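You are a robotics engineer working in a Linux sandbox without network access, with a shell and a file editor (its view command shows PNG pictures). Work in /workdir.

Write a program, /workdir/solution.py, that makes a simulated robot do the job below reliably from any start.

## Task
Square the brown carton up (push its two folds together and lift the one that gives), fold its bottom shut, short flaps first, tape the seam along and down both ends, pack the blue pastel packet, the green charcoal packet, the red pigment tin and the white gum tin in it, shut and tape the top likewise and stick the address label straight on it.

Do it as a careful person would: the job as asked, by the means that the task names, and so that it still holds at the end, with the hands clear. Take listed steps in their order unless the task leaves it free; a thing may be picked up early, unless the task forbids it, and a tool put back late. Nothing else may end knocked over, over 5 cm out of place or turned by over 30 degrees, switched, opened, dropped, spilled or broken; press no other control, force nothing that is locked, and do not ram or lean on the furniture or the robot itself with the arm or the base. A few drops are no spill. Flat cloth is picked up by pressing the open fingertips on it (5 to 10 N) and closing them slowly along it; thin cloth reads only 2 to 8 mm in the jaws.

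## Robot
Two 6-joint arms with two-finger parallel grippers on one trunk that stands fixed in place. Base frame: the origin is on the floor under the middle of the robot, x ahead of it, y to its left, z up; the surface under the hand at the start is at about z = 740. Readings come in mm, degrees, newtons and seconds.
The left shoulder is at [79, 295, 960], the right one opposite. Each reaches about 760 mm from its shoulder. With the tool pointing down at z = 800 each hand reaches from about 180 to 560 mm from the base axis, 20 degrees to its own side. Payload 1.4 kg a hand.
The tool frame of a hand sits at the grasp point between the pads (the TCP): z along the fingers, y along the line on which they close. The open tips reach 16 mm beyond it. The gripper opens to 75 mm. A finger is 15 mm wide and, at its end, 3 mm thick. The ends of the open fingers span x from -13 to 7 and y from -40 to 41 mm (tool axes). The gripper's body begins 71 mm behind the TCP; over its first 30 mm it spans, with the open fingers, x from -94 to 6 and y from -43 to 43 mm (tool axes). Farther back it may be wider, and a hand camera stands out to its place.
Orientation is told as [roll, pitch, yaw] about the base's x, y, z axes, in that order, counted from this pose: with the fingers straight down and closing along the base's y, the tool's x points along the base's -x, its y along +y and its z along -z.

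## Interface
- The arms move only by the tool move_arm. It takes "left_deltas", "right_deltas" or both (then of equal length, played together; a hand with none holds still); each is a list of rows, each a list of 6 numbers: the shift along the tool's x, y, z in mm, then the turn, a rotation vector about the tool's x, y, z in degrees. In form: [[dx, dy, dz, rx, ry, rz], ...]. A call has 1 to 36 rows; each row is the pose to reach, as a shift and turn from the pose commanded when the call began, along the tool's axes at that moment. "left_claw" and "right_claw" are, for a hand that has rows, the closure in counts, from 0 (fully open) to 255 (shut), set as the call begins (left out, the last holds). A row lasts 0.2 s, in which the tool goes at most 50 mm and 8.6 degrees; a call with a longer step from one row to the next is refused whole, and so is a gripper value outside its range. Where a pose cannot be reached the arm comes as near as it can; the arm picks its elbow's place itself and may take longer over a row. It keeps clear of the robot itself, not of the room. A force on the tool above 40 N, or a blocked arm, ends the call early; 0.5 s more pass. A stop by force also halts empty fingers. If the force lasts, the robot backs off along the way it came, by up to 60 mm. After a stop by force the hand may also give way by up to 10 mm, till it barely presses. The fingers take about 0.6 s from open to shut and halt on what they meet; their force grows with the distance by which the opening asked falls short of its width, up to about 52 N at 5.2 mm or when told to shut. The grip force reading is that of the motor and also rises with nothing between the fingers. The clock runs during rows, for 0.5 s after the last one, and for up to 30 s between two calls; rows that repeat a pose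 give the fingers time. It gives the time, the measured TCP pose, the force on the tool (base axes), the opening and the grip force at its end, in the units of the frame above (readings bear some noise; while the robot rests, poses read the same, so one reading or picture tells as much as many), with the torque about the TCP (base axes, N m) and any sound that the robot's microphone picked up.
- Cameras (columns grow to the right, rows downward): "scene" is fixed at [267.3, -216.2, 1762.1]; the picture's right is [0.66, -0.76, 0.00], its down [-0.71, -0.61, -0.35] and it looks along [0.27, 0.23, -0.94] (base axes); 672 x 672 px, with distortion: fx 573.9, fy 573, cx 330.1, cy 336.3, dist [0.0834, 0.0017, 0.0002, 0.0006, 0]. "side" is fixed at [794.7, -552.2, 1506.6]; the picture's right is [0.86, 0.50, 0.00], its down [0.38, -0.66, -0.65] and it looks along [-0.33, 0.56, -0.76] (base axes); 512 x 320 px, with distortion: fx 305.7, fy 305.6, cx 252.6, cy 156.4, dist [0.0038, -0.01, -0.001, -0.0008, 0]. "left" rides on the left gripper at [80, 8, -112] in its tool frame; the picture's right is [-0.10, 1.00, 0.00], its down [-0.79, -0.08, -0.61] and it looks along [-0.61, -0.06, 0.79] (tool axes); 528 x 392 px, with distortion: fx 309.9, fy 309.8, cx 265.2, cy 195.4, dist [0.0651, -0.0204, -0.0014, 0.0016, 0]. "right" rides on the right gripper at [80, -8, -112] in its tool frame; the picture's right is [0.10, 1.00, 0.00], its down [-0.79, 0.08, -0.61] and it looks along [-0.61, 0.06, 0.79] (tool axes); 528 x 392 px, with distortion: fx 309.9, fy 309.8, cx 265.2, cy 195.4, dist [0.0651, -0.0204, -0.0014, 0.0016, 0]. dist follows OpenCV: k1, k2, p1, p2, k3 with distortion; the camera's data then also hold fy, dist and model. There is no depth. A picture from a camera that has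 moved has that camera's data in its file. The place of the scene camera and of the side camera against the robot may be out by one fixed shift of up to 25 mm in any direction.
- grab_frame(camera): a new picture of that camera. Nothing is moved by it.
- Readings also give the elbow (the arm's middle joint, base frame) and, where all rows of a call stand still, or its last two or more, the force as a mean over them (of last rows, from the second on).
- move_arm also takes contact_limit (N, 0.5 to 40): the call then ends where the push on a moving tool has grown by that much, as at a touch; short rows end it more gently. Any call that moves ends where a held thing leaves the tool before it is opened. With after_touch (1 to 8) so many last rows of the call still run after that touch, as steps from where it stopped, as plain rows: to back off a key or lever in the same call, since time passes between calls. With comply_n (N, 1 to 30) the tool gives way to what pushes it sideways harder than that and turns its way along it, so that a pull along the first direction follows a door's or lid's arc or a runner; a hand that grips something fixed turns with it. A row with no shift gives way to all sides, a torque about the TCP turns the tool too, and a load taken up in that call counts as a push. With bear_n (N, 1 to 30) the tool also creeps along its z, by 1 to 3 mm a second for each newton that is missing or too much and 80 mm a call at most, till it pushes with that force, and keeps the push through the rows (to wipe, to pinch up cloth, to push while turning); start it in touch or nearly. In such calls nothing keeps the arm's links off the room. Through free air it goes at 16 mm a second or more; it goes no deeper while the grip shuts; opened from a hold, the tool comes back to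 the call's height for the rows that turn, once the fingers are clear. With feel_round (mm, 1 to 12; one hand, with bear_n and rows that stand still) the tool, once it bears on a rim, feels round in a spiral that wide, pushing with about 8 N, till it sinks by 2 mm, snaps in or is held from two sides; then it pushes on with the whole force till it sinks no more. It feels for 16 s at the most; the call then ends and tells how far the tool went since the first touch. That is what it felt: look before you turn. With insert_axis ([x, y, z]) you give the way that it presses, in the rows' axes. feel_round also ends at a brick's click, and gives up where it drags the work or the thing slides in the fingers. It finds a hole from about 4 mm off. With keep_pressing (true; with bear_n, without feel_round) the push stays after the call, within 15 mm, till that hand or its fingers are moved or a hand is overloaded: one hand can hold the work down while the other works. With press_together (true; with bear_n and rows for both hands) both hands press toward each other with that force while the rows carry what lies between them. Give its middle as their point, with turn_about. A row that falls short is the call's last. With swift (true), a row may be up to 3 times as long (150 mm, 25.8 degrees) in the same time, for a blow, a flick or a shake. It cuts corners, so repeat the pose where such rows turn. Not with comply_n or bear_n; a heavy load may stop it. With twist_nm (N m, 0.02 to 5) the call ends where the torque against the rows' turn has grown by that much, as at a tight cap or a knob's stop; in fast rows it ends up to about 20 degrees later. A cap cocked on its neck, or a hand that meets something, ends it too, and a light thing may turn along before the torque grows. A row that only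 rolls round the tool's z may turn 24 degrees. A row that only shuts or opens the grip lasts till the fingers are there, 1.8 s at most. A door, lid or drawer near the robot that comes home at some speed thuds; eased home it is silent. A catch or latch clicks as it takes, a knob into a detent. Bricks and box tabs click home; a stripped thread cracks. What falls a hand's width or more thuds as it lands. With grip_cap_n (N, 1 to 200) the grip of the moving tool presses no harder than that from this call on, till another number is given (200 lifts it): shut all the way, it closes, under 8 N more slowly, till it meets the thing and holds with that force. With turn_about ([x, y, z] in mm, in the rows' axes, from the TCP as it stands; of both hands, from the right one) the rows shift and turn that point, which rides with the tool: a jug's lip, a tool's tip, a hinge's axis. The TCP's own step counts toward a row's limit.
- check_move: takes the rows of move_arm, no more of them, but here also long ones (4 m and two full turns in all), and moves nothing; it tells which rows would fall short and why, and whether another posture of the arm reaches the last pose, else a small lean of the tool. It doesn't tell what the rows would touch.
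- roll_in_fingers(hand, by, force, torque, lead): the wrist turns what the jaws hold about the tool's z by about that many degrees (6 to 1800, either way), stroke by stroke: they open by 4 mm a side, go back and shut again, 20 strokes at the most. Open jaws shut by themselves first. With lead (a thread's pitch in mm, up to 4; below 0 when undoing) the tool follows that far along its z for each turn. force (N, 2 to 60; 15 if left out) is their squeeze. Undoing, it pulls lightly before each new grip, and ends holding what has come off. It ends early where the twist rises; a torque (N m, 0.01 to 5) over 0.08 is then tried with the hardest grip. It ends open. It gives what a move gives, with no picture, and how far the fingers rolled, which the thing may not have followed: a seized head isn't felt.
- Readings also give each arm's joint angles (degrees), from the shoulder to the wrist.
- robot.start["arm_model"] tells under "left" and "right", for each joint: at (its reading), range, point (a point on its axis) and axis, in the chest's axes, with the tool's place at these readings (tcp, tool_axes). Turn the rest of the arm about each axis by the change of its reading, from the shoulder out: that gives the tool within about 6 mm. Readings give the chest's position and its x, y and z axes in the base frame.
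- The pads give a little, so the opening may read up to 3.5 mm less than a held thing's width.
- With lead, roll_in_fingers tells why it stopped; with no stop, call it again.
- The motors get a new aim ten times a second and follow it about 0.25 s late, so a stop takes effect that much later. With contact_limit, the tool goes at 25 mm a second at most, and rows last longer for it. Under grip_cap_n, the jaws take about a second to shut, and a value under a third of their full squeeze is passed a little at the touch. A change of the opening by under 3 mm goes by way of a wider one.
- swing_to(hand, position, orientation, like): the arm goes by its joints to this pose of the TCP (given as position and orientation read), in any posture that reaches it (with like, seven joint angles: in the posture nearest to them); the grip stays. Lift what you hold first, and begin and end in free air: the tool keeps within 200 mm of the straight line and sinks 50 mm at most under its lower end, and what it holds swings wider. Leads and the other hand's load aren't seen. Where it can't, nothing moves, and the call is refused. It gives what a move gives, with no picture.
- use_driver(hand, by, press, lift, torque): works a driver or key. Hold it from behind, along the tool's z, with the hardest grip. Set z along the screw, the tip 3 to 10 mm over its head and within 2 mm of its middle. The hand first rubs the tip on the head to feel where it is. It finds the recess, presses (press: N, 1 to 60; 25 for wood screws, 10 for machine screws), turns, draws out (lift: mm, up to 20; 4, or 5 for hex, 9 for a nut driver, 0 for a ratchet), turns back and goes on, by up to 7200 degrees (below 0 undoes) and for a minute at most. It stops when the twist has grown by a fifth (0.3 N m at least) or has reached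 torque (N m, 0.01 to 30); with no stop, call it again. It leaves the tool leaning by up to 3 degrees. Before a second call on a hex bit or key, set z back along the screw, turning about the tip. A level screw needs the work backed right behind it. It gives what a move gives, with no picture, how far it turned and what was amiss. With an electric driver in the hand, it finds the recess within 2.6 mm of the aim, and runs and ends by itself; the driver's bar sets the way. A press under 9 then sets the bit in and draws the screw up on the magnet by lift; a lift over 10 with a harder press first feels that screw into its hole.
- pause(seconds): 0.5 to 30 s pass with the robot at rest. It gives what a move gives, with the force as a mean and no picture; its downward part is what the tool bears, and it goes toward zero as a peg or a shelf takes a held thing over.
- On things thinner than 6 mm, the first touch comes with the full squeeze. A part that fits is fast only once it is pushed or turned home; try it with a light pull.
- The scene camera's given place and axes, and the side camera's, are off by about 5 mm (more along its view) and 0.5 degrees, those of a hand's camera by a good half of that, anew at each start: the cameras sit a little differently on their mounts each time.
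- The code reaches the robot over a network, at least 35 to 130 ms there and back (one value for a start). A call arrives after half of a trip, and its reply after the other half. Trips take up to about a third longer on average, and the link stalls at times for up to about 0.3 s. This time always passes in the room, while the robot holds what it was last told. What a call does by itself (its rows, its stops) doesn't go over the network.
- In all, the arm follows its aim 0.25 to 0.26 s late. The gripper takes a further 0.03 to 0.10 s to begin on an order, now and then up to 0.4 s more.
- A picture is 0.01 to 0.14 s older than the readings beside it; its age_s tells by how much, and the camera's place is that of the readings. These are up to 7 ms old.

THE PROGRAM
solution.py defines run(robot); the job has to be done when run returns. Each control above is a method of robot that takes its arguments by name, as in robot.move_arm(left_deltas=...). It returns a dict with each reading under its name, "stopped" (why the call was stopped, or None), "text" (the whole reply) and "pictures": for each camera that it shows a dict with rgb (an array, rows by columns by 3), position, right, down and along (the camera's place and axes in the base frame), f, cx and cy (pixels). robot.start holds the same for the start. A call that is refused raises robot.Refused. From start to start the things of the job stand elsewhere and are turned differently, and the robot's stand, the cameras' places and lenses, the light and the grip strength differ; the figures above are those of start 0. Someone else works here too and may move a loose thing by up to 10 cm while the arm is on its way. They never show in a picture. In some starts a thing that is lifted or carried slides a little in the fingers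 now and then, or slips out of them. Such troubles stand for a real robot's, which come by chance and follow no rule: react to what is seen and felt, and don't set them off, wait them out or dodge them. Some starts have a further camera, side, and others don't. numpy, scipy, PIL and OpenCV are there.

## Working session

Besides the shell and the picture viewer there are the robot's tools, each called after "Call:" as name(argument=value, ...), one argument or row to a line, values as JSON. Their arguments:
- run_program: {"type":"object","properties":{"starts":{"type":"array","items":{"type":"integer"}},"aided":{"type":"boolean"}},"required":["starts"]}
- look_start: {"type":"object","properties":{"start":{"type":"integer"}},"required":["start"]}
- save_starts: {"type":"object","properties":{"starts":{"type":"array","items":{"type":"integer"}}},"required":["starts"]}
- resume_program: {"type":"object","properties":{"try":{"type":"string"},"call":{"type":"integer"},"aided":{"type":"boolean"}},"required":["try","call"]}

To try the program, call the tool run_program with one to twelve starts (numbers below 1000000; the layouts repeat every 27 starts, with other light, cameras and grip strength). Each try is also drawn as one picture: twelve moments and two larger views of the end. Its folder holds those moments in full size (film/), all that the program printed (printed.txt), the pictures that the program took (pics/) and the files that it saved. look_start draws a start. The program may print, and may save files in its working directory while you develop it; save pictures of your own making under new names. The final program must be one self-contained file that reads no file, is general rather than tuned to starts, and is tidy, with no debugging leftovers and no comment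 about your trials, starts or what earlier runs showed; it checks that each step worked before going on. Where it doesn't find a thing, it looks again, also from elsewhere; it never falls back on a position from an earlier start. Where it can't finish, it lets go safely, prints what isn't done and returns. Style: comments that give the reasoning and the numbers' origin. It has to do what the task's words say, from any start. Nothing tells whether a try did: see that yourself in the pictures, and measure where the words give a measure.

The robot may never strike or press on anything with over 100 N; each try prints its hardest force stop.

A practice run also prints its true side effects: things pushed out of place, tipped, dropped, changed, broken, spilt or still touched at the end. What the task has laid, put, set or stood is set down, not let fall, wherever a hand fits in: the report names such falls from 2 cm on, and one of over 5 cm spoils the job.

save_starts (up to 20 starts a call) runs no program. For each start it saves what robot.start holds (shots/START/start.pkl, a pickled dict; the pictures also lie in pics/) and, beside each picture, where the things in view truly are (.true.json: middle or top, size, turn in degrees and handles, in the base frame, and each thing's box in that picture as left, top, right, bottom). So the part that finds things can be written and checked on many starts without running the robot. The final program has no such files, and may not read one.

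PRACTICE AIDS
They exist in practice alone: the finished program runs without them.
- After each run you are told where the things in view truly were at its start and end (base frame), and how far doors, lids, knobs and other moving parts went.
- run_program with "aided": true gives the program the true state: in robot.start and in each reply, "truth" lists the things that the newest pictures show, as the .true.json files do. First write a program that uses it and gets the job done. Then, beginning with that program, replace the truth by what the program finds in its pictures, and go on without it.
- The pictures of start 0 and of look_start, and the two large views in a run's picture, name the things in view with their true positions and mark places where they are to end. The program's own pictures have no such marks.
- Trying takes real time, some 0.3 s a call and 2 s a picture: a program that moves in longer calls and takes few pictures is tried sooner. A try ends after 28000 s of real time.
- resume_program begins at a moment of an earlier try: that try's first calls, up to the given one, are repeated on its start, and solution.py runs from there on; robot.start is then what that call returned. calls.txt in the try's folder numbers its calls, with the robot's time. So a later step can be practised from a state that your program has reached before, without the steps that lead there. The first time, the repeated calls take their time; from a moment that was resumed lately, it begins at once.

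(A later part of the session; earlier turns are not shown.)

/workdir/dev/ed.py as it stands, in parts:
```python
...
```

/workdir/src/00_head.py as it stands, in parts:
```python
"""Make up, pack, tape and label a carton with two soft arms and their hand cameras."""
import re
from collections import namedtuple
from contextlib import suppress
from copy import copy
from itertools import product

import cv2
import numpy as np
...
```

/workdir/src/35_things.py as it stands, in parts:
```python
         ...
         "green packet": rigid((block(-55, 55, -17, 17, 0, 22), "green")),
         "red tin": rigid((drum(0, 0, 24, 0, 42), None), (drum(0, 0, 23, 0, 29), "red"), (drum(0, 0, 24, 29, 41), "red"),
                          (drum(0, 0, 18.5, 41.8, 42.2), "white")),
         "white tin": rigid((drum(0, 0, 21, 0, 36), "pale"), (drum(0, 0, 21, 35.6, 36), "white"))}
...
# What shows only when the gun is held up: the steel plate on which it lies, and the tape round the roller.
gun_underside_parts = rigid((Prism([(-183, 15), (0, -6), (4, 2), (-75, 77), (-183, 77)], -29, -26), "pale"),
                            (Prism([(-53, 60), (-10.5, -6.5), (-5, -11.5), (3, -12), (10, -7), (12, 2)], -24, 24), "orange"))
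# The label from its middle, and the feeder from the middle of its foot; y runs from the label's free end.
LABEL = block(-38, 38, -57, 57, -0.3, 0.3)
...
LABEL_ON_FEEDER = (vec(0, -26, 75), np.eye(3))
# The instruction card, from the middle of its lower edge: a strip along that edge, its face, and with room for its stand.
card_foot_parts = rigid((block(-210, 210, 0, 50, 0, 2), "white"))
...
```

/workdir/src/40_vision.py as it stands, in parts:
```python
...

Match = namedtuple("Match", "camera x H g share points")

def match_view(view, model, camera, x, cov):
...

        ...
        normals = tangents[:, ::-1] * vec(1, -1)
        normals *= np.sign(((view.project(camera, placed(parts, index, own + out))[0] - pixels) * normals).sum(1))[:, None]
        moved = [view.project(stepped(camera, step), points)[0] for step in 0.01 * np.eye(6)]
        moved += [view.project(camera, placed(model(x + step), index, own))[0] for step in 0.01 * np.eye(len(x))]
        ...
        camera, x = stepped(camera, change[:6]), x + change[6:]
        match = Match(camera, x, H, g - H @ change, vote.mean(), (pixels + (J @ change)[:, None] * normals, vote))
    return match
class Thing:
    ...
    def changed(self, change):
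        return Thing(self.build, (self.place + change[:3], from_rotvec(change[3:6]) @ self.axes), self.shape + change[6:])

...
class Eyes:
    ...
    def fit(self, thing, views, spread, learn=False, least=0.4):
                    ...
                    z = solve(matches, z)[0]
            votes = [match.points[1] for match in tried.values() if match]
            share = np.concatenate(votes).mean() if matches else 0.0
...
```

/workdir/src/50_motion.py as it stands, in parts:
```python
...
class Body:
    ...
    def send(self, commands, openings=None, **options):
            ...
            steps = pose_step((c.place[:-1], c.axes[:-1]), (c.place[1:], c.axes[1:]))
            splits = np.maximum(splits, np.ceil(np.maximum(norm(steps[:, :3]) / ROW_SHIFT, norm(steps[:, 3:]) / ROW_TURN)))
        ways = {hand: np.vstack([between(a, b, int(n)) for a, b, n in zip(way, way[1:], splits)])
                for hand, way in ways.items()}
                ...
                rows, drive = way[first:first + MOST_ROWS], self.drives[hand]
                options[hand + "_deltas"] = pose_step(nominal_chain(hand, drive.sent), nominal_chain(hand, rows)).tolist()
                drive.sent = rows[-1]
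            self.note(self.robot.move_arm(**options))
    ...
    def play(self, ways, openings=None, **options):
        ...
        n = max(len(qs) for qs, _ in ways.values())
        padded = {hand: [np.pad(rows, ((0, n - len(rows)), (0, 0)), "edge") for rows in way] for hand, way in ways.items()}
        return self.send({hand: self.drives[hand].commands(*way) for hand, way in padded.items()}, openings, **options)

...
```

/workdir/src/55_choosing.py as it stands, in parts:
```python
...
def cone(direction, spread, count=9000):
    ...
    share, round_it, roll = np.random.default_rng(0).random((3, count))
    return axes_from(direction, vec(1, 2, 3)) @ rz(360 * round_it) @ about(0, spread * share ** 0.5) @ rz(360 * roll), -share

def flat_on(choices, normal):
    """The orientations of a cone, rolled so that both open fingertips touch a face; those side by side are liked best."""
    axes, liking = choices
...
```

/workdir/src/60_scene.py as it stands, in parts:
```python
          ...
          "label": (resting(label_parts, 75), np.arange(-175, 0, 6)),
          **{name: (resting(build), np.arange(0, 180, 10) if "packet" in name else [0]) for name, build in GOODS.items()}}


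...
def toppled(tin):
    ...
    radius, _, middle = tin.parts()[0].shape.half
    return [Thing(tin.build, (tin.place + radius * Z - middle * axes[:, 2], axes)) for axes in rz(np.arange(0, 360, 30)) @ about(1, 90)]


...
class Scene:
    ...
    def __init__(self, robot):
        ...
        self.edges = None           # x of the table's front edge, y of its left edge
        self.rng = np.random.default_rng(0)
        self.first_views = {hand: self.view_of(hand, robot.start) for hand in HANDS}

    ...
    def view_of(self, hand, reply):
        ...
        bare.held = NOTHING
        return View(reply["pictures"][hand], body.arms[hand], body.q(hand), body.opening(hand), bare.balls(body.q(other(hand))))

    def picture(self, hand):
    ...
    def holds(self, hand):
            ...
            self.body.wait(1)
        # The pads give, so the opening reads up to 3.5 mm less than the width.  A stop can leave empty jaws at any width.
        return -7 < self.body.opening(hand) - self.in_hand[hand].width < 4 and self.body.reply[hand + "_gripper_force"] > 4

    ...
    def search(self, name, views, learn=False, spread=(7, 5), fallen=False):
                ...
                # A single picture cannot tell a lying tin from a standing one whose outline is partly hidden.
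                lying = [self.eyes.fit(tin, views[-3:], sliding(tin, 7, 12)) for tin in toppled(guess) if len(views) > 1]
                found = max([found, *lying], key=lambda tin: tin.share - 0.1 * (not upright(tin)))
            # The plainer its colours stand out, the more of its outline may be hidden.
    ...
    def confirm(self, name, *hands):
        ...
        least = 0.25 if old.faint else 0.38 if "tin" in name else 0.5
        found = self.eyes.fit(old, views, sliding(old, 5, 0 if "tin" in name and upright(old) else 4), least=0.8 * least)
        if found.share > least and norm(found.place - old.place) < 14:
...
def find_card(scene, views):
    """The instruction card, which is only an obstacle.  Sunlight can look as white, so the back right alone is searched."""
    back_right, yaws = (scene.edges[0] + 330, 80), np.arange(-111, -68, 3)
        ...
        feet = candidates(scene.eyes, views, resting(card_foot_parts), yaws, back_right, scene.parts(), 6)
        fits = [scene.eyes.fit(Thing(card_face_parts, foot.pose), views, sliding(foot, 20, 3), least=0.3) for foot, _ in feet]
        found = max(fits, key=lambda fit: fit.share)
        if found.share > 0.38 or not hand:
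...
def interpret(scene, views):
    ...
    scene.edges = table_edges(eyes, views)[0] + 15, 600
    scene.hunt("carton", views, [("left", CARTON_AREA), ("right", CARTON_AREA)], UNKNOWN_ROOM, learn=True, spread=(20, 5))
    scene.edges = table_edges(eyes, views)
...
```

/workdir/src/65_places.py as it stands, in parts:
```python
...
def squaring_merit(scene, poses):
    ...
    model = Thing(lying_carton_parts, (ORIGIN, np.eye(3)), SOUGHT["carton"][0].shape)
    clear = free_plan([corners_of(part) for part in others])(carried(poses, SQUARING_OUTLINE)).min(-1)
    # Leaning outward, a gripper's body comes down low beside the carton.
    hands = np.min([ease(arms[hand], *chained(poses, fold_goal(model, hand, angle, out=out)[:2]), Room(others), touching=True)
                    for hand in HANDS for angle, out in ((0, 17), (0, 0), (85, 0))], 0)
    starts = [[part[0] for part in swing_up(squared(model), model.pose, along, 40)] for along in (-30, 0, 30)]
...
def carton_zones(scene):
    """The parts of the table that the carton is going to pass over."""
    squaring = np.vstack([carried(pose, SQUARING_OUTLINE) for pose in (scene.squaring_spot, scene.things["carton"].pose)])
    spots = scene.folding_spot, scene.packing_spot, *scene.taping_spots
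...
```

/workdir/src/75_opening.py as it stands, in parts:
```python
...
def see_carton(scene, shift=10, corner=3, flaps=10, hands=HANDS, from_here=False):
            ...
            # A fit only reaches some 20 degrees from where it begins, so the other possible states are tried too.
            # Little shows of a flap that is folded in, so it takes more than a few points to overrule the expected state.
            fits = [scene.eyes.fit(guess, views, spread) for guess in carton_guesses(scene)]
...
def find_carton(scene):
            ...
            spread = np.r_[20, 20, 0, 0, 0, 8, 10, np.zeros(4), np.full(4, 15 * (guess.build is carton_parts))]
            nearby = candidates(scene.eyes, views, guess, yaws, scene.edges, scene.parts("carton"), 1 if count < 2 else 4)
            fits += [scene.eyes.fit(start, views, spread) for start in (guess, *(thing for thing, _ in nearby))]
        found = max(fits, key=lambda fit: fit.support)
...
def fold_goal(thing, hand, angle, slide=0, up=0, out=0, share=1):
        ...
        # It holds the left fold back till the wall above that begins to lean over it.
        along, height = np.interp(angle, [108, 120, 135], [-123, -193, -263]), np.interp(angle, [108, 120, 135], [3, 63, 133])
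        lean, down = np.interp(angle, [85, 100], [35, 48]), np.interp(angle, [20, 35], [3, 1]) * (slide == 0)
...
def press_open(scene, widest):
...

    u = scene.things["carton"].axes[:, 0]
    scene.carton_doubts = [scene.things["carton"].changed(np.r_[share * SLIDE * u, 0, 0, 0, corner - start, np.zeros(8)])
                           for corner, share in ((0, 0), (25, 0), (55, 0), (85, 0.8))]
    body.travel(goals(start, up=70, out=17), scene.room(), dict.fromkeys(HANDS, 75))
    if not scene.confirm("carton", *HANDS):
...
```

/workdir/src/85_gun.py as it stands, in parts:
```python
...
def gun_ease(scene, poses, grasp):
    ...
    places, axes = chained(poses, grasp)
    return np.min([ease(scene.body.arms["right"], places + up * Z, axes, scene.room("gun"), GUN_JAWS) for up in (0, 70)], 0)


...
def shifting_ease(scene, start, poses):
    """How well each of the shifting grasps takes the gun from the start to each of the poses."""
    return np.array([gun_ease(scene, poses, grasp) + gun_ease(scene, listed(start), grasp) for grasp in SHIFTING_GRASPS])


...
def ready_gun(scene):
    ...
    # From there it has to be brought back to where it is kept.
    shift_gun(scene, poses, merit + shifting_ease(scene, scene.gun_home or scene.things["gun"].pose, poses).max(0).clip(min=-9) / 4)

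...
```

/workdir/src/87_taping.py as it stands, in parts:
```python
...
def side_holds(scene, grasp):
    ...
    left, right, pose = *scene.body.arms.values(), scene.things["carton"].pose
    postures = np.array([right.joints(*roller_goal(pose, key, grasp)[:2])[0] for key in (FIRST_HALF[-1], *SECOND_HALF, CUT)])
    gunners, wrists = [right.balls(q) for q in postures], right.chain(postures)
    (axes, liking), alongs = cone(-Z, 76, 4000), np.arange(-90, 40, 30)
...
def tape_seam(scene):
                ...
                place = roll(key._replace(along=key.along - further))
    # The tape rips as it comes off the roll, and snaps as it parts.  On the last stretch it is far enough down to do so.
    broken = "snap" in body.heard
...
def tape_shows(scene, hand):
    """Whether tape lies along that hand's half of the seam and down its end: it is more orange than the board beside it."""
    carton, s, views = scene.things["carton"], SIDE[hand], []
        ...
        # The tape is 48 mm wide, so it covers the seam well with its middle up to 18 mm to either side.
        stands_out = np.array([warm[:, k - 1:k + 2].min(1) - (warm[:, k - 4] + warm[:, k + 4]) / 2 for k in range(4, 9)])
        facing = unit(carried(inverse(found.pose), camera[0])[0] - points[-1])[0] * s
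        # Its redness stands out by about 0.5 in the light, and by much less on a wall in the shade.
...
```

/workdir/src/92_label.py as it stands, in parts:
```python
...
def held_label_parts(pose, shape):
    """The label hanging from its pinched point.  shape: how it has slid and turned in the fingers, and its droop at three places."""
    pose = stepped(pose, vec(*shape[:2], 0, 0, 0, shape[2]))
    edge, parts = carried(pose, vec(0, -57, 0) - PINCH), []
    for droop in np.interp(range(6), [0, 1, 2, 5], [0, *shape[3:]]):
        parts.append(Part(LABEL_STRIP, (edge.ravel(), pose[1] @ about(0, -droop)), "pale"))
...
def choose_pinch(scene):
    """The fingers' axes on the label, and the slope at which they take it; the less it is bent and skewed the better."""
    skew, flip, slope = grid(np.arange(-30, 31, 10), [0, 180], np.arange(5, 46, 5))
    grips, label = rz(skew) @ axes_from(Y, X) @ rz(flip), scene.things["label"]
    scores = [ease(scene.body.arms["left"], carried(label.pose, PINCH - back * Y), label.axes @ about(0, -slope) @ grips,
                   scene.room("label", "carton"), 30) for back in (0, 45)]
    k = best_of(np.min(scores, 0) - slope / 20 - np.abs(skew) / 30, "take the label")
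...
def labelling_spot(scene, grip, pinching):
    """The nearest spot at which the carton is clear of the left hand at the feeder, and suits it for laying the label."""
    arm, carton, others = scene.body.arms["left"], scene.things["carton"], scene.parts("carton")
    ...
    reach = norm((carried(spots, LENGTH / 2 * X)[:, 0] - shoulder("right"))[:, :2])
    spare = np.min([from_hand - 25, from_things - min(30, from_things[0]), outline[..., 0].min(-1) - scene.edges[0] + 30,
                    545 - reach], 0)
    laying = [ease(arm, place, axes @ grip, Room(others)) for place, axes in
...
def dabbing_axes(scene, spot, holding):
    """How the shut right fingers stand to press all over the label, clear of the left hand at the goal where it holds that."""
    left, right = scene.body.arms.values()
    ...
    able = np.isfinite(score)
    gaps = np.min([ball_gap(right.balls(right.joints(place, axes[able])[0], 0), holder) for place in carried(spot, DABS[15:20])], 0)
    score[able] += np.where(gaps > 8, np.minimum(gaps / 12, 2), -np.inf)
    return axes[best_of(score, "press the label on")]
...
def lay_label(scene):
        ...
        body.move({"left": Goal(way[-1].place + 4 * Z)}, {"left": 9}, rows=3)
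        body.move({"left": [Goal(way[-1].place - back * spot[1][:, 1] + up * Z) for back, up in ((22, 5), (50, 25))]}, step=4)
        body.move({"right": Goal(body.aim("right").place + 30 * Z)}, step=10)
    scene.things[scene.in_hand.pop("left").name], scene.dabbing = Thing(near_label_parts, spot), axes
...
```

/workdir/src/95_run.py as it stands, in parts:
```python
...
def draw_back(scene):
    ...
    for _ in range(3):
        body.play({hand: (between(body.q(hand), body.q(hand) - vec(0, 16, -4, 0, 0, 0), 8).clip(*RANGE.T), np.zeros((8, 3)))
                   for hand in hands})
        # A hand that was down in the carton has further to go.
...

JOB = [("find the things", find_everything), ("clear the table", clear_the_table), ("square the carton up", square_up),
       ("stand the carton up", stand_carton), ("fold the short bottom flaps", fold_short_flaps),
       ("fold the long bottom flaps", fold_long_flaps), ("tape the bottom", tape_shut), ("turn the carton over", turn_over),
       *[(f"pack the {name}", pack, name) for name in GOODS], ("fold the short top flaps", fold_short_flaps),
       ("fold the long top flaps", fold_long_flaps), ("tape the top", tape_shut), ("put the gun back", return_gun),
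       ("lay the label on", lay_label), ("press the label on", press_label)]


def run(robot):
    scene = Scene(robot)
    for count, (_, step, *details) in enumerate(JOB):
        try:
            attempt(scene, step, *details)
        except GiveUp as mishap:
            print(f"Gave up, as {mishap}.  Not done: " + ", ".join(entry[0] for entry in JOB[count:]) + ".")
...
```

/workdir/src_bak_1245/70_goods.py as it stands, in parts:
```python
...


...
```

```bash
cd /workdir; grep -n "\.points" dev/harness.py dev/flow.py dev/g8.py dev/pic.py; cat > dev/tidy1.py <<'EOF'
exec(open('/workdir/dev/ed.py').read())
edit('00_head.py',('''"""Make up, pack, tape and label a carton with two soft arms and their hand cameras."""''',
'''"""Make up, pack, tape and label a carton with two soft arms and their hand cameras.

The hands lie some degrees from where the motors read them, so a model of each arm's errors is learned from the
pictures, together with the places of the things; each thing is a few solids whose outline is fitted to edges.
Grasps, postures and working places are chosen by trying many against that model.  JOB, at the end, lists the steps.
Each looks afresh, acts and checks its result, and is begun again from what the cameras show if it went wrong.
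Lengths are in mm, angles in degrees, forces in N; a pose is (place, axes) in the base frame.
"""'''))
edit('35_things.py',
('''(drum(0, 0, 23, 0, 29), "red"), (drum(0, 0, 24, 29, 41), "red"),
                          (drum''','''(drum(0, 0, 23, 0, 29), "red"),
                          (drum(0, 0, 24, 29, 41), "red"), (drum'''),
('''gun_underside_parts = rigid((Prism([(-183, 15), (0, -6), (4, 2), (-75, 77), (-183, 77)], -29, -26), "pale"),
                            (Prism(''','''gun_underside_parts = rigid(
    (Prism([(-183, 15), (0, -6), (4, 2), (-75, 77), (-183, 77)], -29, -26), "pale"),
    (Prism('''),
('''# The instruction card, from the middle of its lower edge: a strip along that edge, its face, and with room for its stand.''',
 '''# The instruction card, from the middle of its lower edge: a strip along that edge, its face, and all with its stand.'''))
edit('40_vision.py',
('"camera x H g share points"','"camera x H g share votes"'),
('''        normals *= np.sign(((view.project(camera, placed(parts, index, own + out))[0] - pixels) * normals).sum(1))[:, None]
''','''        outward = view.project(camera, placed(parts, index, own + out))[0] - pixels
        normals *= np.sign((outward * normals).sum(1))[:, None]
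'''),
('vote.mean(), (pixels + (J @ change)[:, None] * normals, vote))','vote.mean(), vote)'),
('match.points[1]','match.votes'),
('''        return Thing(self.build, (self.place + change[:3], from_rotvec(change[3:6]) @ self.axes), self.shape + change[6:])''',
'''        pose = self.place + change[:3], from_rotvec(change[3:6]) @ self.axes
        return Thing(self.build, pose, self.shape + change[6:])'''))
edit('50_motion.py',
('''            splits = np.maximum(splits, np.ceil(np.maximum(norm(steps[:, :3]) / ROW_SHIFT, norm(steps[:, 3:]) / ROW_TURN)))
''','''            lengths = np.maximum(norm(steps[:, :3]) / ROW_SHIFT, norm(steps[:, 3:]) / ROW_TURN)
            splits = np.maximum(splits, np.ceil(lengths))
'''),
('''                options[hand + "_deltas"] = pose_step(nominal_chain(hand, drive.sent), nominal_chain(hand, rows)).tolist()
''','''                deltas = pose_step(nominal_chain(hand, drive.sent), nominal_chain(hand, rows))
                options[hand + "_deltas"] = deltas.tolist()
'''),
('''"edge") for rows in way] for hand, way in ways.items()}''','''"edge") for rows in way]
                  for hand, way in ways.items()}'''))
edit('55_choosing.py',
('''    return axes_from(direction, vec(1, 2, 3)) @ rz(360 * round_it) @ about(0, spread * share ** 0.5) @ rz(360 * roll), -share''',
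'''    leaning = axes_from(direction, vec(1, 2, 3)) @ rz(360 * round_it) @ about(0, spread * share ** 0.5)
    return leaning @ rz(360 * roll), -share'''),
('''so that both open fingertips touch a face; those side by side are liked best.''','''so that both open fingertips touch a face, best side by side.'''))
edit('60_scene.py',
('''if "packet" in name else [0]) for name, build in GOODS.items()}}''','''if "packet" in name else [0])
             for name, build in GOODS.items()}}'''),
('''middle * axes[:, 2], axes)) for axes in rz''','''middle * axes[:, 2], axes))
            for axes in rz'''),
('''body.q(hand), body.opening(hand), bare.balls(body.q(other(hand))))''','''body.q(hand), body.opening(hand),
                    bare.balls(body.q(other(hand))))'''),
('''        # The pads give, so the opening reads up to 3.5 mm less than the width.  A stop can leave empty jaws at any width.
        return -7 < self.body.opening(hand) - self.in_hand[hand].width < 4 and self.body.reply[hand + "_gripper_force"] > 4''',
'''        # The pads give, so the opening reads up to 3.5 mm too little.  A stop can leave empty jaws at any width.
        play = self.body.opening(hand) - self.in_hand[hand].width
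        return -7 < play < 4 and self.body.reply[hand + "_gripper_force"] > 4'''),
('''                lying = [self.eyes.fit(tin, views[-3:], sliding(tin, 7, 12)) for tin in toppled(guess) if len(views) > 1]''',
'''                lying = [self.eyes.fit(tin, views[-3:], sliding(tin, 7, 12))
                         for tin in toppled(guess) if len(views) > 1]'''),
('''        found = self.eyes.fit(old, views, sliding(old, 5, 0 if "tin" in name and upright(old) else 4), least=0.8 * least)''',
'''        turn = 0 if "tin" in name and upright(old) else 4
        found = self.eyes.fit(old, views, sliding(old, 5, turn), least=0.8 * least)'''),
('''"""The instruction card, which is only an obstacle.  Sunlight can look as white, so the back right alone is searched."""''',
'''"""The instruction card, a mere obstacle.  Sunlight can look as white, so the back right alone is searched."""'''),
('''sliding(foot, 20, 3), least=0.3) for foot, _ in feet]''','''sliding(foot, 20, 3), least=0.3)
                for foot, _ in feet]'''),
('''    scene.hunt("carton", views, [("left", CARTON_AREA), ("right", CARTON_AREA)], UNKNOWN_ROOM, learn=True, spread=(20, 5))''',
'''    scene.hunt("carton", views, [(hand, CARTON_AREA) for hand in HANDS], UNKNOWN_ROOM, learn=True, spread=(20, 5))'''),
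('''        self.rng = np.random.default_rng(0)
''','''        # The carton's poses for the steps of the job; it has one for taping each of its two sides.
        self.squaring_spot = self.folding_spot = self.packing_spot = self.taping_spots = None
        self.rng = np.random.default_rng(0)
'''))
edit('65_places.py',
('''    hands = np.min([ease(arms[hand], *chained(poses, fold_goal(model, hand, angle, out=out)[:2]), Room(others), touching=True)
                    for hand in HANDS for angle, out in ((0, 17), (0, 0), (85, 0))], 0)''',
'''    hands = np.min([ease(arms[hand], *chained(poses, fold_goal(model, hand, angle, out=out)[:2]), Room(others),
                         touching=True) for hand in HANDS for angle, out in ((0, 17), (0, 0), (85, 0))], 0)'''),
('''SQUARING_OUTLINE) for pose in (scene.squaring_spot, scene.things["carton"].pose)])''','''SQUARING_OUTLINE)
                          for pose in (scene.squaring_spot, scene.things["carton"].pose)])'''))
edit('70_goods.py',
('''(beside - 20) / 20, (470 - reach) / 30,''','''(beside - 20) / 20,
                   (470 - reach) / 30,'''),
('''scene.things[name].place) for good in GOODS if good in scene.things}''','''scene.things[name].place)
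                 for good in GOODS if good in scene.things}'''))
edit('75_opening.py',
('''# Little shows of a flap that is folded in, so it takes more than a few points to overrule the expected state.''',
 '''# Little shows of a flap that is folded in, so a few points are not enough to overrule the expected state.'''),
('''            nearby = candidates(scene.eyes, views, guess, yaws, scene.edges, scene.parts("carton"), 1 if count < 2 else 4)''',
'''            nearby = candidates(scene.eyes, views, guess, yaws, scene.edges, scene.parts("carton"),
                                1 if count < 2 else 4)'''),
('''        along, height = np.interp(angle, [108, 120, 135], [-123, -193, -263]), np.interp(angle, [108, 120, 135], [3, 63, 133])''',
'''        along = np.interp(angle, [108, 120, 135], [-123, -193, -263])
        height = np.interp(angle, [108, 120, 135], [3, 63, 133])'''),
('''    u = scene.things["carton"].axes[:, 0]
    scene.carton_doubts = [scene.things["carton"].changed(np.r_[share * SLIDE * u, 0, 0, 0, corner - start, np.zeros(8)])
                           for corner, share in ((0, 0), (25, 0), (55, 0), (85, 0.8))]''',
'''    u = scene.things["carton"].axes[:, 0]
    scene.carton_doubts = [
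        scene.things["carton"].changed(np.r_[share * SLIDE * u, 0, 0, 0, corner - start, np.zeros(8)])
        for corner, share in ((0, 0), (25, 0), (55, 0), (85, 0.8))]'''))
EOF
python dev/tidy1.py; awk 'length>120{print FILENAME":"FNR}' src/*.py | wc -l; cat src/80_folding.py | sed -n '20,60p;80,90p;110,165p'
```

```text
27
    thing, ways = scene.things["carton"], {}
    rooms = [Room(scene.parts("carton") + thing.build(pose, thing.shape)) for pose in poses]
    # The carton can swing on the fingertips as on a spindle, and would topple on if it landed rolled too far.
    # So the hands roll only 72 % of the way, and they press where it hangs at that angle by its own weight.
    rolls = np.degrees(np.arccos(np.clip([pose[1][2] @ poses[0][1][2] for pose in poses], -1, 1)))
    frames = [pose[1] @ about(0, 0.28 * roll) for pose, roll in zip(poses, rolls)]
    volumes = [(part.shape.half.prod(), corners_of(part).mean(0)) for part in thing.parts()]
    centre = (np.average([middle for _, middle in volumes], 0, [volume for volume, _ in volumes]) - thing.place) @ thing.axes
    levels = (centre + np.outer(np.arange(50, -1, -2) * (rolls[-1] > 45), frames[-1][2]))[:, 1:]
    level = levels[np.argmax((np.abs(levels) < TIP_FIELD).all(1))]
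    for hand in HANDS:
        choices = cone(-SIDE[hand] * X, 70)
        own, score = flat_on(choices, X) if opening else choices
        places = [pose[0] + pose[1] @ vec(SIDE[hand] * (LENGTH / 2 + BOARD + 4), *level) for pose in poses]
        worst = np.zeros(len(own))
        for k, gap in [(0, STAND_OFF), (-1, STAND_OFF), *[(k, 0) for k in range(len(poses))]]:
            able = np.isfinite(worst)
            worst[able] = np.minimum(worst[able], ease(scene.body.arms[hand], places[k] + SIDE[hand] * gap * frames[k][:, 0],
                                                       frames[k] @ own[able], rooms[k], opening, touching=True))
        k = best_of(score + worst, f"press on the carton's {hand} end")
        ways[hand] = [(place, frame @ own[k]) for place, frame in zip(places, frames)]
    return ways


def carry_carton(scene, poses, squeeze=6):
    """Take the carton through the poses, its end walls pressed between the hands."""
    body, thing = scene.body, scene.things["carton"]
    opening = SQUARING_JAWS * floppy(thing)
    ways = carrying_ways(scene, poses, opening)

    def at(k, gap=0, push=0):
        inward = {hand: -SIDE[hand] * poses[k][1][:, 0] for hand in HANDS}
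        return {hand: Goal(ways[hand][k][0] - gap * inward[hand], ways[hand][k][1], push * inward[hand]) for hand in HANDS}

    def follow(*stages, **options):
        body.move({hand: [stage[hand] for stage in stages] for hand in HANDS}, **options)

    body.travel(at(0, STAND_OFF), scene.room(), dict.fromkeys(HANDS, opening))
    scene.carton_doubts = [thing, Thing(thing.build, poses[-1], thing.shape)]
    body.settle(*HANDS)
    follow(at(0, 6), at(0), at(0, 0, squeeze), rows=3)


def quarter_turn(thing, spot):
    """Poses in which the carton is lifted just clear of the table, rolled away from the robot, and set down at the spot."""
    corners = carried(inverse(thing.pose), outline_of(thing))
    # It is held still till it has stopped swinging, and then rolled down forward on its edge, which would jam if pushed.
    rolls, clear = vec((0, 0), *[(roll, 20) for roll in range(0, 61, 15)], *[(70, 15)] * 4, (80, 8), (90, 0)).T
    axes = rz(rolls / 90 * wrap(heading(spot[1][:, 0]) - heading(thing.axes[:, 0]))) @ thing.axes @ about(0, -rolls)
    places = (thing.place + np.outer(ramp(rolls, 0, 70), spot[0] - thing.place)
              - np.outer(np.interp(rolls, [0, 70, 90], [0, 25, 0]), spot[1][:, 1]))
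    return list(zip(np.c_[places[:, :2], TABLE + clear - (axes @ corners.T)[:, 2].min(1)], axes))


def spreading_ways(scene, hand, k):
    """The best orientations for a hand to come down inside a long flap and bend it outward, their ease, and the goals."""
    thing, arm, goals = scene.things["carton"], scene.body.arms[hand], []
    choices, score = cone(-Z + 0.8 * SIDE[hand] * Y, 60)
    for angle, gap, up, push in ((0, 24, 45, 0), (0, 24, 0, 0), (0, 0, 0, 1), (-14, 0, 0, 3), (-27, 0, 0, 5)):
        frame = folded(thing, LONG, angle).parts()[3 * k + 2].pose
        goals.append(Goal(carried(frame, vec(0, 6 + gap, 63 + up))[0], None, -push * frame[1][:, 1]))
        able, room = np.isfinite(score), Room(scene.parts("carton") + folded(thing, LONG, angle - 4 - 5 * bool(push)).parts())
        score[able] += ease(arm, goals[-1].place, choices[able], room, touching=True) / 2
    best = np.argsort(-score)[:400:4]
    return choices[best], score[best], goals


def spread_long_flaps(scene):
    """Bend both long flaps a little outward: leaning in by a mere 2 degrees, their ends bar the short flaps' way."""
    body, thing = scene.body, scene.things["carton"]
    options, merits = [[spreading_ways(scene, hand, k) for hand, k in zip(HANDS, ks)] for ks in ((0, 2), (2, 0))], []
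    for left, right in options:
        balls = [arm.balls(arm.joints(goals[1].place, axes)[0], 0) for arm, (axes, _, goals) in zip(body.arms.values(), (left, right))]
        apart = ball_gap((balls[0][0][:, None], balls[0][1]), balls[1])
        merits.append(left[1][:, None] + right[1] + np.where(apart > 30, np.minimum(apart / 15, 5), -np.inf))
    option, *picks = best_of(merits, "spread the long flaps")
    ways = {hand: [goal._replace(axes=axes[pick]) for goal in goals]
            for hand, (axes, _, goals), pick in zip(HANDS, options[option], picks)}
    body.travel({hand: goals[0] for hand, goals in ways.items()}, scene.room(), dict.fromkeys(HANDS, 0))
    body.settle(*HANDS)
    scene.carton_doubts = [folded(thing, LONG, -10)]
    body.move({hand: [goals[k] for k in (1, 2, 3, 4, 4, 2, 1, 0)] for hand, goals in ways.items()}, step=12, rows=3)
    scene.things["carton"] = scene.carton_doubts[0]
    see_carton(scene, flaps=6)


def backed(creasing):
    """How a hand holds its wall, just under the hinge, while the other one bends the opposite flap."""
    still = 0 * creasing.angles
    return Creasing(creasing.flaps, still, still - 16, still + 55, still + 45, creasing.pushes * cs(creasing.angles)[0].clip(min=0))


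def folding_way(scene, hand, creasing):
    """The places, orientations and pushing directions of a hand's fingertips on its flap."""
    thing, arm, k = scene.things["carton"], scene.body.arms[hand], creasing.flaps[hand]
    frames = [folded(thing, creasing, angle).parts()[3 * k + 2].pose for angle in creasing.angles]
    inward, pushing = thing.parts()[3 * k].pose[1][:, 1], [frame[1][:, 1] for frame in frames]
    places = [frame[0] + frame[1] @ vec(0, -7, radius) for frame, radius in zip(frames, creasing.radii)]
    # The fingers may lie along the flap that they bend, so it is reckoned a little further on.
    rooms = [Room([*scene.parts("carton"), *folded(thing, creasing, angle + 6).parts(), fence(thing.place, inward)])
             for angle in creasing.angles]
    cones = [cone(cs(lean)[1] * inward - cs(lean)[0] * Z, spread) for lean, spread in zip(creasing.leans, creasing.spreads)]
    # From each place the hand must also be able to stand off.
    cones = [(axes, liking + np.minimum(arm.joints(place - 25 * way, axes)[1] - 6, 0) / 4)
             for (axes, liking), place, way in zip(cones, places, pushing)]
    return list(zip(places, steer(arm, places, rooms, cones), pushing))
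```

```bash
cd /workdir; cat > dev/tidy2.py <<'EOF'
exec(open('/workdir/dev/ed.py').read())
edit('80_folding.py',
('''    centre = (np.average([middle for _, middle in volumes], 0, [volume for volume, _ in volumes]) - thing.place) @ thing.axes
''','''    centre = np.average([middle for _, middle in volumes], 0, [volume for volume, _ in volumes])
    centre = (centre - thing.place) @ thing.axes
'''),
('''            able = np.isfinite(worst)
            worst[able] = np.minimum(worst[able], ease(scene.body.arms[hand], places[k] + SIDE[hand] * gap * frames[k][:, 0],
                                                       frames[k] @ own[able], rooms[k], opening, touching=True))''',
'''            able, place = np.isfinite(worst), places[k] + SIDE[hand] * gap * frames[k][:, 0]
            here = ease(scene.body.arms[hand], place, frames[k] @ own[able], rooms[k], opening, touching=True)
            worst[able] = np.minimum(worst[able], here)'''),
('''ways[hand][k][1], push * inward[hand]) for hand in HANDS}''','''ways[hand][k][1], push * inward[hand])
                for hand in HANDS}'''),
('''"""Poses in which the carton is lifted just clear of the table, rolled away from the robot, and set down at the spot."""''',
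 '''"""The carton's poses as it is lifted just off the table, rolled away from the robot and set down at the spot."""'''),
('''# It is held still till it has stopped swinging, and then rolled down forward on its edge, which would jam if pushed.''',
 '''# It is held till it has stopped swinging, and then rolled down forward on its edge, which would jam if pushed.'''),
('''"""The best orientations for a hand to come down inside a long flap and bend it outward, their ease, and the goals."""''',
 '''"""The best orientations in which a hand comes down inside a long flap and bends it out, their ease, the goals."""'''),
('''        able, room = np.isfinite(score), Room(scene.parts("carton") + folded(thing, LONG, angle - 4 - 5 * bool(push)).parts())
''','''        room = Room(scene.parts("carton") + folded(thing, LONG, angle - 4 - 5 * bool(push)).parts())
        able = np.isfinite(score)
'''),
('''axes)[0], 0) for arm, (axes, _, goals) in zip''','''axes)[0], 0)
                 for arm, (axes, _, goals) in zip'''),
('''    still = 0 * creasing.angles
    return Creasing(creasing.flaps, still, still - 16, still + 55, still + 45, creasing.pushes * cs(creasing.angles)[0].clip(min=0))''',
'''    still, pushes = 0 * creasing.angles, creasing.pushes * cs(creasing.angles)[0].clip(min=0)
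    return Creasing(creasing.flaps, still, still - 16, still + 55, still + 45, pushes)'''),
('''* Z, spread) for lean, spread in zip(creasing.leans''','''* Z, spread)
             for lean, spread in zip(creasing.leans'''))
edit('85_gun.py',
('''axes, scene.room("gun"), GUN_JAWS) for up in (0, 70)], 0)''','''axes, scene.room("gun"), GUN_JAWS)
                   for up in (0, 70)], 0)'''),
('''gun_ease(scene, listed(start), grasp) for grasp in SHIFTING_GRASPS])''','''gun_ease(scene, listed(start), grasp)
                     for grasp in SHIFTING_GRASPS])'''),
('''    shift_gun(scene, poses, merit + shifting_ease(scene, scene.gun_home or scene.things["gun"].pose, poses).max(0).clip(min=-9) / 4)''',
'''    way_home = shifting_ease(scene, scene.gun_home or scene.things["gun"].pose, poses).max(0)
    shift_gun(scene, poses, merit + way_home.clip(min=-9) / 4)'''))
edit('87_taping.py',
('''[:2])[0] for key in (FIRST_HALF[-1], *SECOND_HALF, CUT)])''','''[:2])[0]
                         for key in (FIRST_HALF[-1], *SECOND_HALF, CUT)])'''),
('''# The tape rips as it comes off the roll, and snaps as it parts.  On the last stretch it is far enough down to do so.''',
 '''# The tape rips as it comes off the roll, and snaps as it parts.  On the last stretch it is low enough to do so.'''),
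('''"""Whether tape lies along that hand's half of the seam and down its end: it is more orange than the board beside it."""''',
 '''"""Whether tape, which is more orange than the board, lies along that hand's half of the seam and down its end."""'''),
('''warm[:, k + 4]) / 2 for k in range(4, 9)])''','''warm[:, k + 4]) / 2
                               for k in range(4, 9)])'''))
edit('92_label.py',
('''    """The label hanging from its pinched point.  shape: how it has slid and turned in the fingers, and its droop at three places."""''',
'''    """The label hanging from its pinched point.

    shape: how it has slid and turned in the fingers, and its droop at three places.
    """'''),
('''"""The fingers' axes on the label, and the slope at which they take it; the less it is bent and skewed the better."""''',
 '''"""The fingers' axes on the label and the slope at which they take it; the less bent and skewed the better."""'''),
('''PINCH - back * Y), label.axes @ about(0, -slope) @ grips,
                   scene.room("label", "carton"), 30) for back in (0, 45)]''','''PINCH - back * Y),
                   label.axes @ about(0, -slope) @ grips, scene.room("label", "carton"), 30) for back in (0, 45)]'''),
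('''"""The nearest spot at which the carton is clear of the left hand at the feeder, and suits it for laying the label."""''',
 '''"""The nearest spot at which the carton is clear of the left hand at the feeder and suits laying the label."""'''),
('''from_things[0]), outline[..., 0].min(-1) - scene.edges[0] + 30,
                    545 - reach], 0)''','''from_things[0]),
                    outline[..., 0].min(-1) - scene.edges[0] + 30, 545 - reach], 0)'''),
('''"""How the shut right fingers stand to press all over the label, clear of the left hand at the goal where it holds that."""''',
 '''"""How the shut right fingers stand to press all over the label, clear of the left hand that holds it."""'''),
('''[0], 0), holder) for place in carried(spot, DABS[15:20])], 0)''','''[0], 0), holder)
                   for place in carried(spot, DABS[15:20])], 0)'''),
('''        body.move({"left": [Goal(way[-1].place - back * spot[1][:, 1] + up * Z) for back, up in ((22, 5), (50, 25))]}, step=4)''',
'''        body.move({"left": [Goal(way[-1].place - back * spot[1][:, 1] + up * Z) for back, up in ((22, 5), (50, 25))]},
                  step=4)'''))
edit('95_run.py',
('''        body.play({hand: (between(body.q(hand), body.q(hand) - vec(0, 16, -4, 0, 0, 0), 8).clip(*RANGE.T), np.zeros((8, 3)))
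                   for hand in hands})''','''        raised = {hand: between(body.q(hand), body.q(hand) - vec(0, 16, -4, 0, 0, 0), 8) for hand in hands}
        body.play({hand: (rows.clip(*RANGE.T), np.zeros((8, 3))) for hand, rows in raised.items()})'''))
between_('95_run.py','JOB = [','\n\n\ndef run','''JOB = [("find the things", find_everything),
       ("clear the table", clear_the_table),
       ("square the carton up", square_up),
       ("stand the carton up", stand_carton),
       ("fold the short bottom flaps", fold_short_flaps),
       ("fold the long bottom flaps", fold_long_flaps),
       ("tape the bottom", tape_shut),
       ("turn the carton over", turn_over),
       *[(f"pack the {name}", pack, name) for name in GOODS],
       ("fold the short top flaps", fold_short_flaps),
       ("fold the long top flaps", fold_long_flaps),
       ("tape the top", tape_shut),
       ("put the gun back", return_gun),
       ("lay the label on", lay_label),
       ("press the label on", press_label)]''')
EOF
python dev/tidy2.py; awk 'length>120{print FILENAME":"FNR":"$0}' src/*.py; python build.py; python - <<'EOF'
import ast,re,collections
src=open('/workdir/solution.py').read(); t=ast.parse(src)
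names=collections.Counter(n.id for n in ast.walk(t) if isinstance(n,ast.Name) and isinstance(n.ctx,ast.Load))
attrs=collections.Counter(n.attr for n in ast.walk(t) if isinstance(n,ast.Attribute) and isinstance(n.ctx,ast.Load))
for n in t.body:
    if isinstance(n,(ast.FunctionDef,ast.ClassDef)) and not names[n.name]: print('unused',n.name)
    if isinstance(n,ast.Assign):
        for x in ast.walk(n):
            if isinstance(x,ast.Name) and isinstance(x.ctx,ast.Store) and x.id.isupper() and not names[x.id]: print('unused const',x.id)
    if isinstance(n,ast.ClassDef):
        for m in n.body:
            if isinstance(m,ast.FunctionDef) and not attrs[m.name] and not m.name.startswith('__'): print('unused method',n.name,m.name)
    if isinstance(n,(ast.Import,ast.ImportFrom)):
        for a in n.names:
            if not names[a.asname or a.name]: print('unused import',a.name)
for f in ast.walk(t):
    if isinstance(f,ast.FunctionDef):
        loads={n.id for n in ast.walk(f) if isinstance(n,ast.Name) and isinstance(n.ctx,ast.Load)}
        st={n.id for n in ast.walk(f) if isinstance(n,ast.Name) and isinstance(n.ctx,ast.Store)}|{a.arg for a in f.args.args+f.args.kwonlyargs}
        for s in st-loads-{'_','self'}: print('unused local',f.name,s)
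sa={n.attr for n in ast.walk(t) if isinstance(n,ast.Attribute) and isinstance(n.ctx,ast.Store)}
print('attrs never read',[a for a in sa if not attrs[a]])
import builtins
defined={n.id for n in ast.walk(t) if isinstance(n,ast.Name) and isinstance(n.ctx,ast.Store)}|{n.name for n in ast.walk(t) if isinstance(n,(ast.FunctionDef,ast.ClassDef))}|{a.arg for n in ast.walk(t) if isinstance(n,ast.arguments) for a in n.args+n.kwonlyargs+[x for x in (n.vararg,n.kwarg) if x]}|{a.asname or a.name for n in ast.walk(t) if isinstance(n,(ast.Import,ast.ImportFrom)) for a in n.names}|{h.name for h in ast.walk(t) if isinstance(h,ast.ExceptHandler)}
print('undefined',[n for n in names if n not in defined and not hasattr(builtins,n)])
EOF
grep -n "print(\|open(\|truth\|start [0-9]\|trial" solution.py; cat dev/g8.py | head -40
```

```text
unused run
unused local card_face_parts shape
unused local candidates score
attrs never read ['thin']
undefined []
666:            trials = z[own:own + n] + 0.01 * np.eye(n + 1, n, -1)
667:            places, axes = self.arms[view.hand].camera(view.q, trials, view.load)
1883:def press_open(scene, widest):
2847:            print(f"{mishap}; trying again")
2865:        press_open(scene, 142)
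2946:            print(f"Gave up, as {mishap}.  Not done: " + ", ".join(entry[0] for entry in JOB[count:]) + ".")
__name__='x'; exec(open('/workdir/dev/l2.py').read())
# whole job on an ideal robot
def fit(s,t,*a,**k): t.share=1; return t
Eyes.fit=fit; Scene.picture=lambda s,h:s.first_views[h]; Scene.holds=lambda s,h:True; log=lambda *a:None
_q=Body.q; Body.q=lambda s,h:s.drives[h].aim if hasattr(s,'drives') else _q(s,h); tape_shows=check_room=lambda *a:True
def dry(k,run):
    f=Fake(k); s=ck(run,'00',f)
    for h in HANDS: f.cmd[h]=s.body.drives[h].sent
    f.r=dict(s.body.reply); s.in_hand={}; s.lost={}; Drive.sure=True; Thing.faint=False; s.carton_doubts=[]; s.packed={}; choose_places(s)
    global stand_up; _m=Fake.move_arm
    def mv(s,**k):
        r=_m(s,**k)
        for h in HANDS: r[h+'_opening']=max(r[h+'_opening'],2)
        return r
    Fake.move_arm=mv
    for name,step,*d in JOB[1:]:
        t=time.time(); attempt(s,step,*d); print(name,round(f.t),round(time.time()-t),end='; ')
    return s
s=dry(0,'064_start21'); s.carton_doubts=[s.things['carton']]; recover(s)
```

```bash
cd /workdir; grep -n "thin\b" solution.py; grep -n "def candidates" -A40 solution.py | grep -n score; (time python dev/g8.py) 2>&1 | tail -8
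```

```text
298:        self.thin = self.half.min() < 3
1065:    def settle(self, *hands, within=1.5):
1072:                if norm(self.aim(hand).place - self.pose(hand)[0]) > within or np.abs(miss).max() > 1:
1170:    """Orientations whose fingers point within so many degrees of a direction, and a liking that is -1 at the rim."""
1374:        """Bring the open hand to so high over a grasp of a thing, till its camera agrees to within a few mm."""
1854:# Slid so far to the right, the carton stays clear of the feeder and within the right hand's reach as it leans over.
2041:def slide_to(scene, spot, within):
2042:    """See that the standing carton is square and at the spot, to within so many mm at its ends."""
2046:        if norm(carried(poses[0], FOOTPRINT) - carried(poses[-1], FOOTPRINT)).max() < within and not skewed:
2752:    body.settle("left", within=1)
2829:            within = carried(inverse(scene.things["carton"].pose), place)[0]
2830:            if not (held.name in GOODS and scene.turned_over and norm(within[:2]) < LENGTH / 2):
2832:            scene.packed[held.name] = within
2884:    within = 100 if scene.turned_over else 45
2885:    slide_to(scene, scene.folding_spot, within)
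2888:        slide_to(scene, scene.folding_spot, within + 10)
3:756-    scores = np.zeros((len(yaws), *PLAN.shape[:2]), np.float32)
15:768-        for score, yaw in zip(scores, yaws):
21:774-            score += cv2.filter2D(plan, -1, inside / inside.sum() - band / band.sum(), borderType=cv2.BORDER_REPLICATE)
23:776-        k, i, j = np.unravel_index(scores.argmax(), scores.shape)
24:777-        yield Thing(thing.build, (PLAN[i, j] + thing.place[2] * Z, rz(yaws[k]) @ thing.axes), thing.shape), scores.max()
25:778-        scores[:, norm(PLAN - PLAN[i, j]) < 40] = -1
clear the table 74 3; square the carton up 123 1; stand the carton up 147 1; fold the short bottom flaps 193 6; fold the long bottom flaps 243 3; tape the bottom 364 4; turn the carton over 435 2; pack the blue packet 462 0; pack the green packet 490 0; pack the red tin 518 0; pack the white tin 548 0; fold the short top flaps 614 6; fold the long top flaps 661 2; tape the top 766 2; put the gun back 783 0; lay the label on 902 2; press the label on 955 0; 
real	0m35.570s
user	0m30.865s
sys	0m4.836s
```

```bash
cd /workdir; python - <<'EOF'
exec(open('/workdir/dev/ed.py').read())
edit('30_shapes.py',('        self.thin = self.half.min() < 3\n',''))
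EOF
grep -n "thin" dev/*.py | grep -v "thing\|Thing\|within" | head; python build.py; python -c "import solution; print('ok')"; cp solution.py dev/final_a.py
```

```text
ok
```

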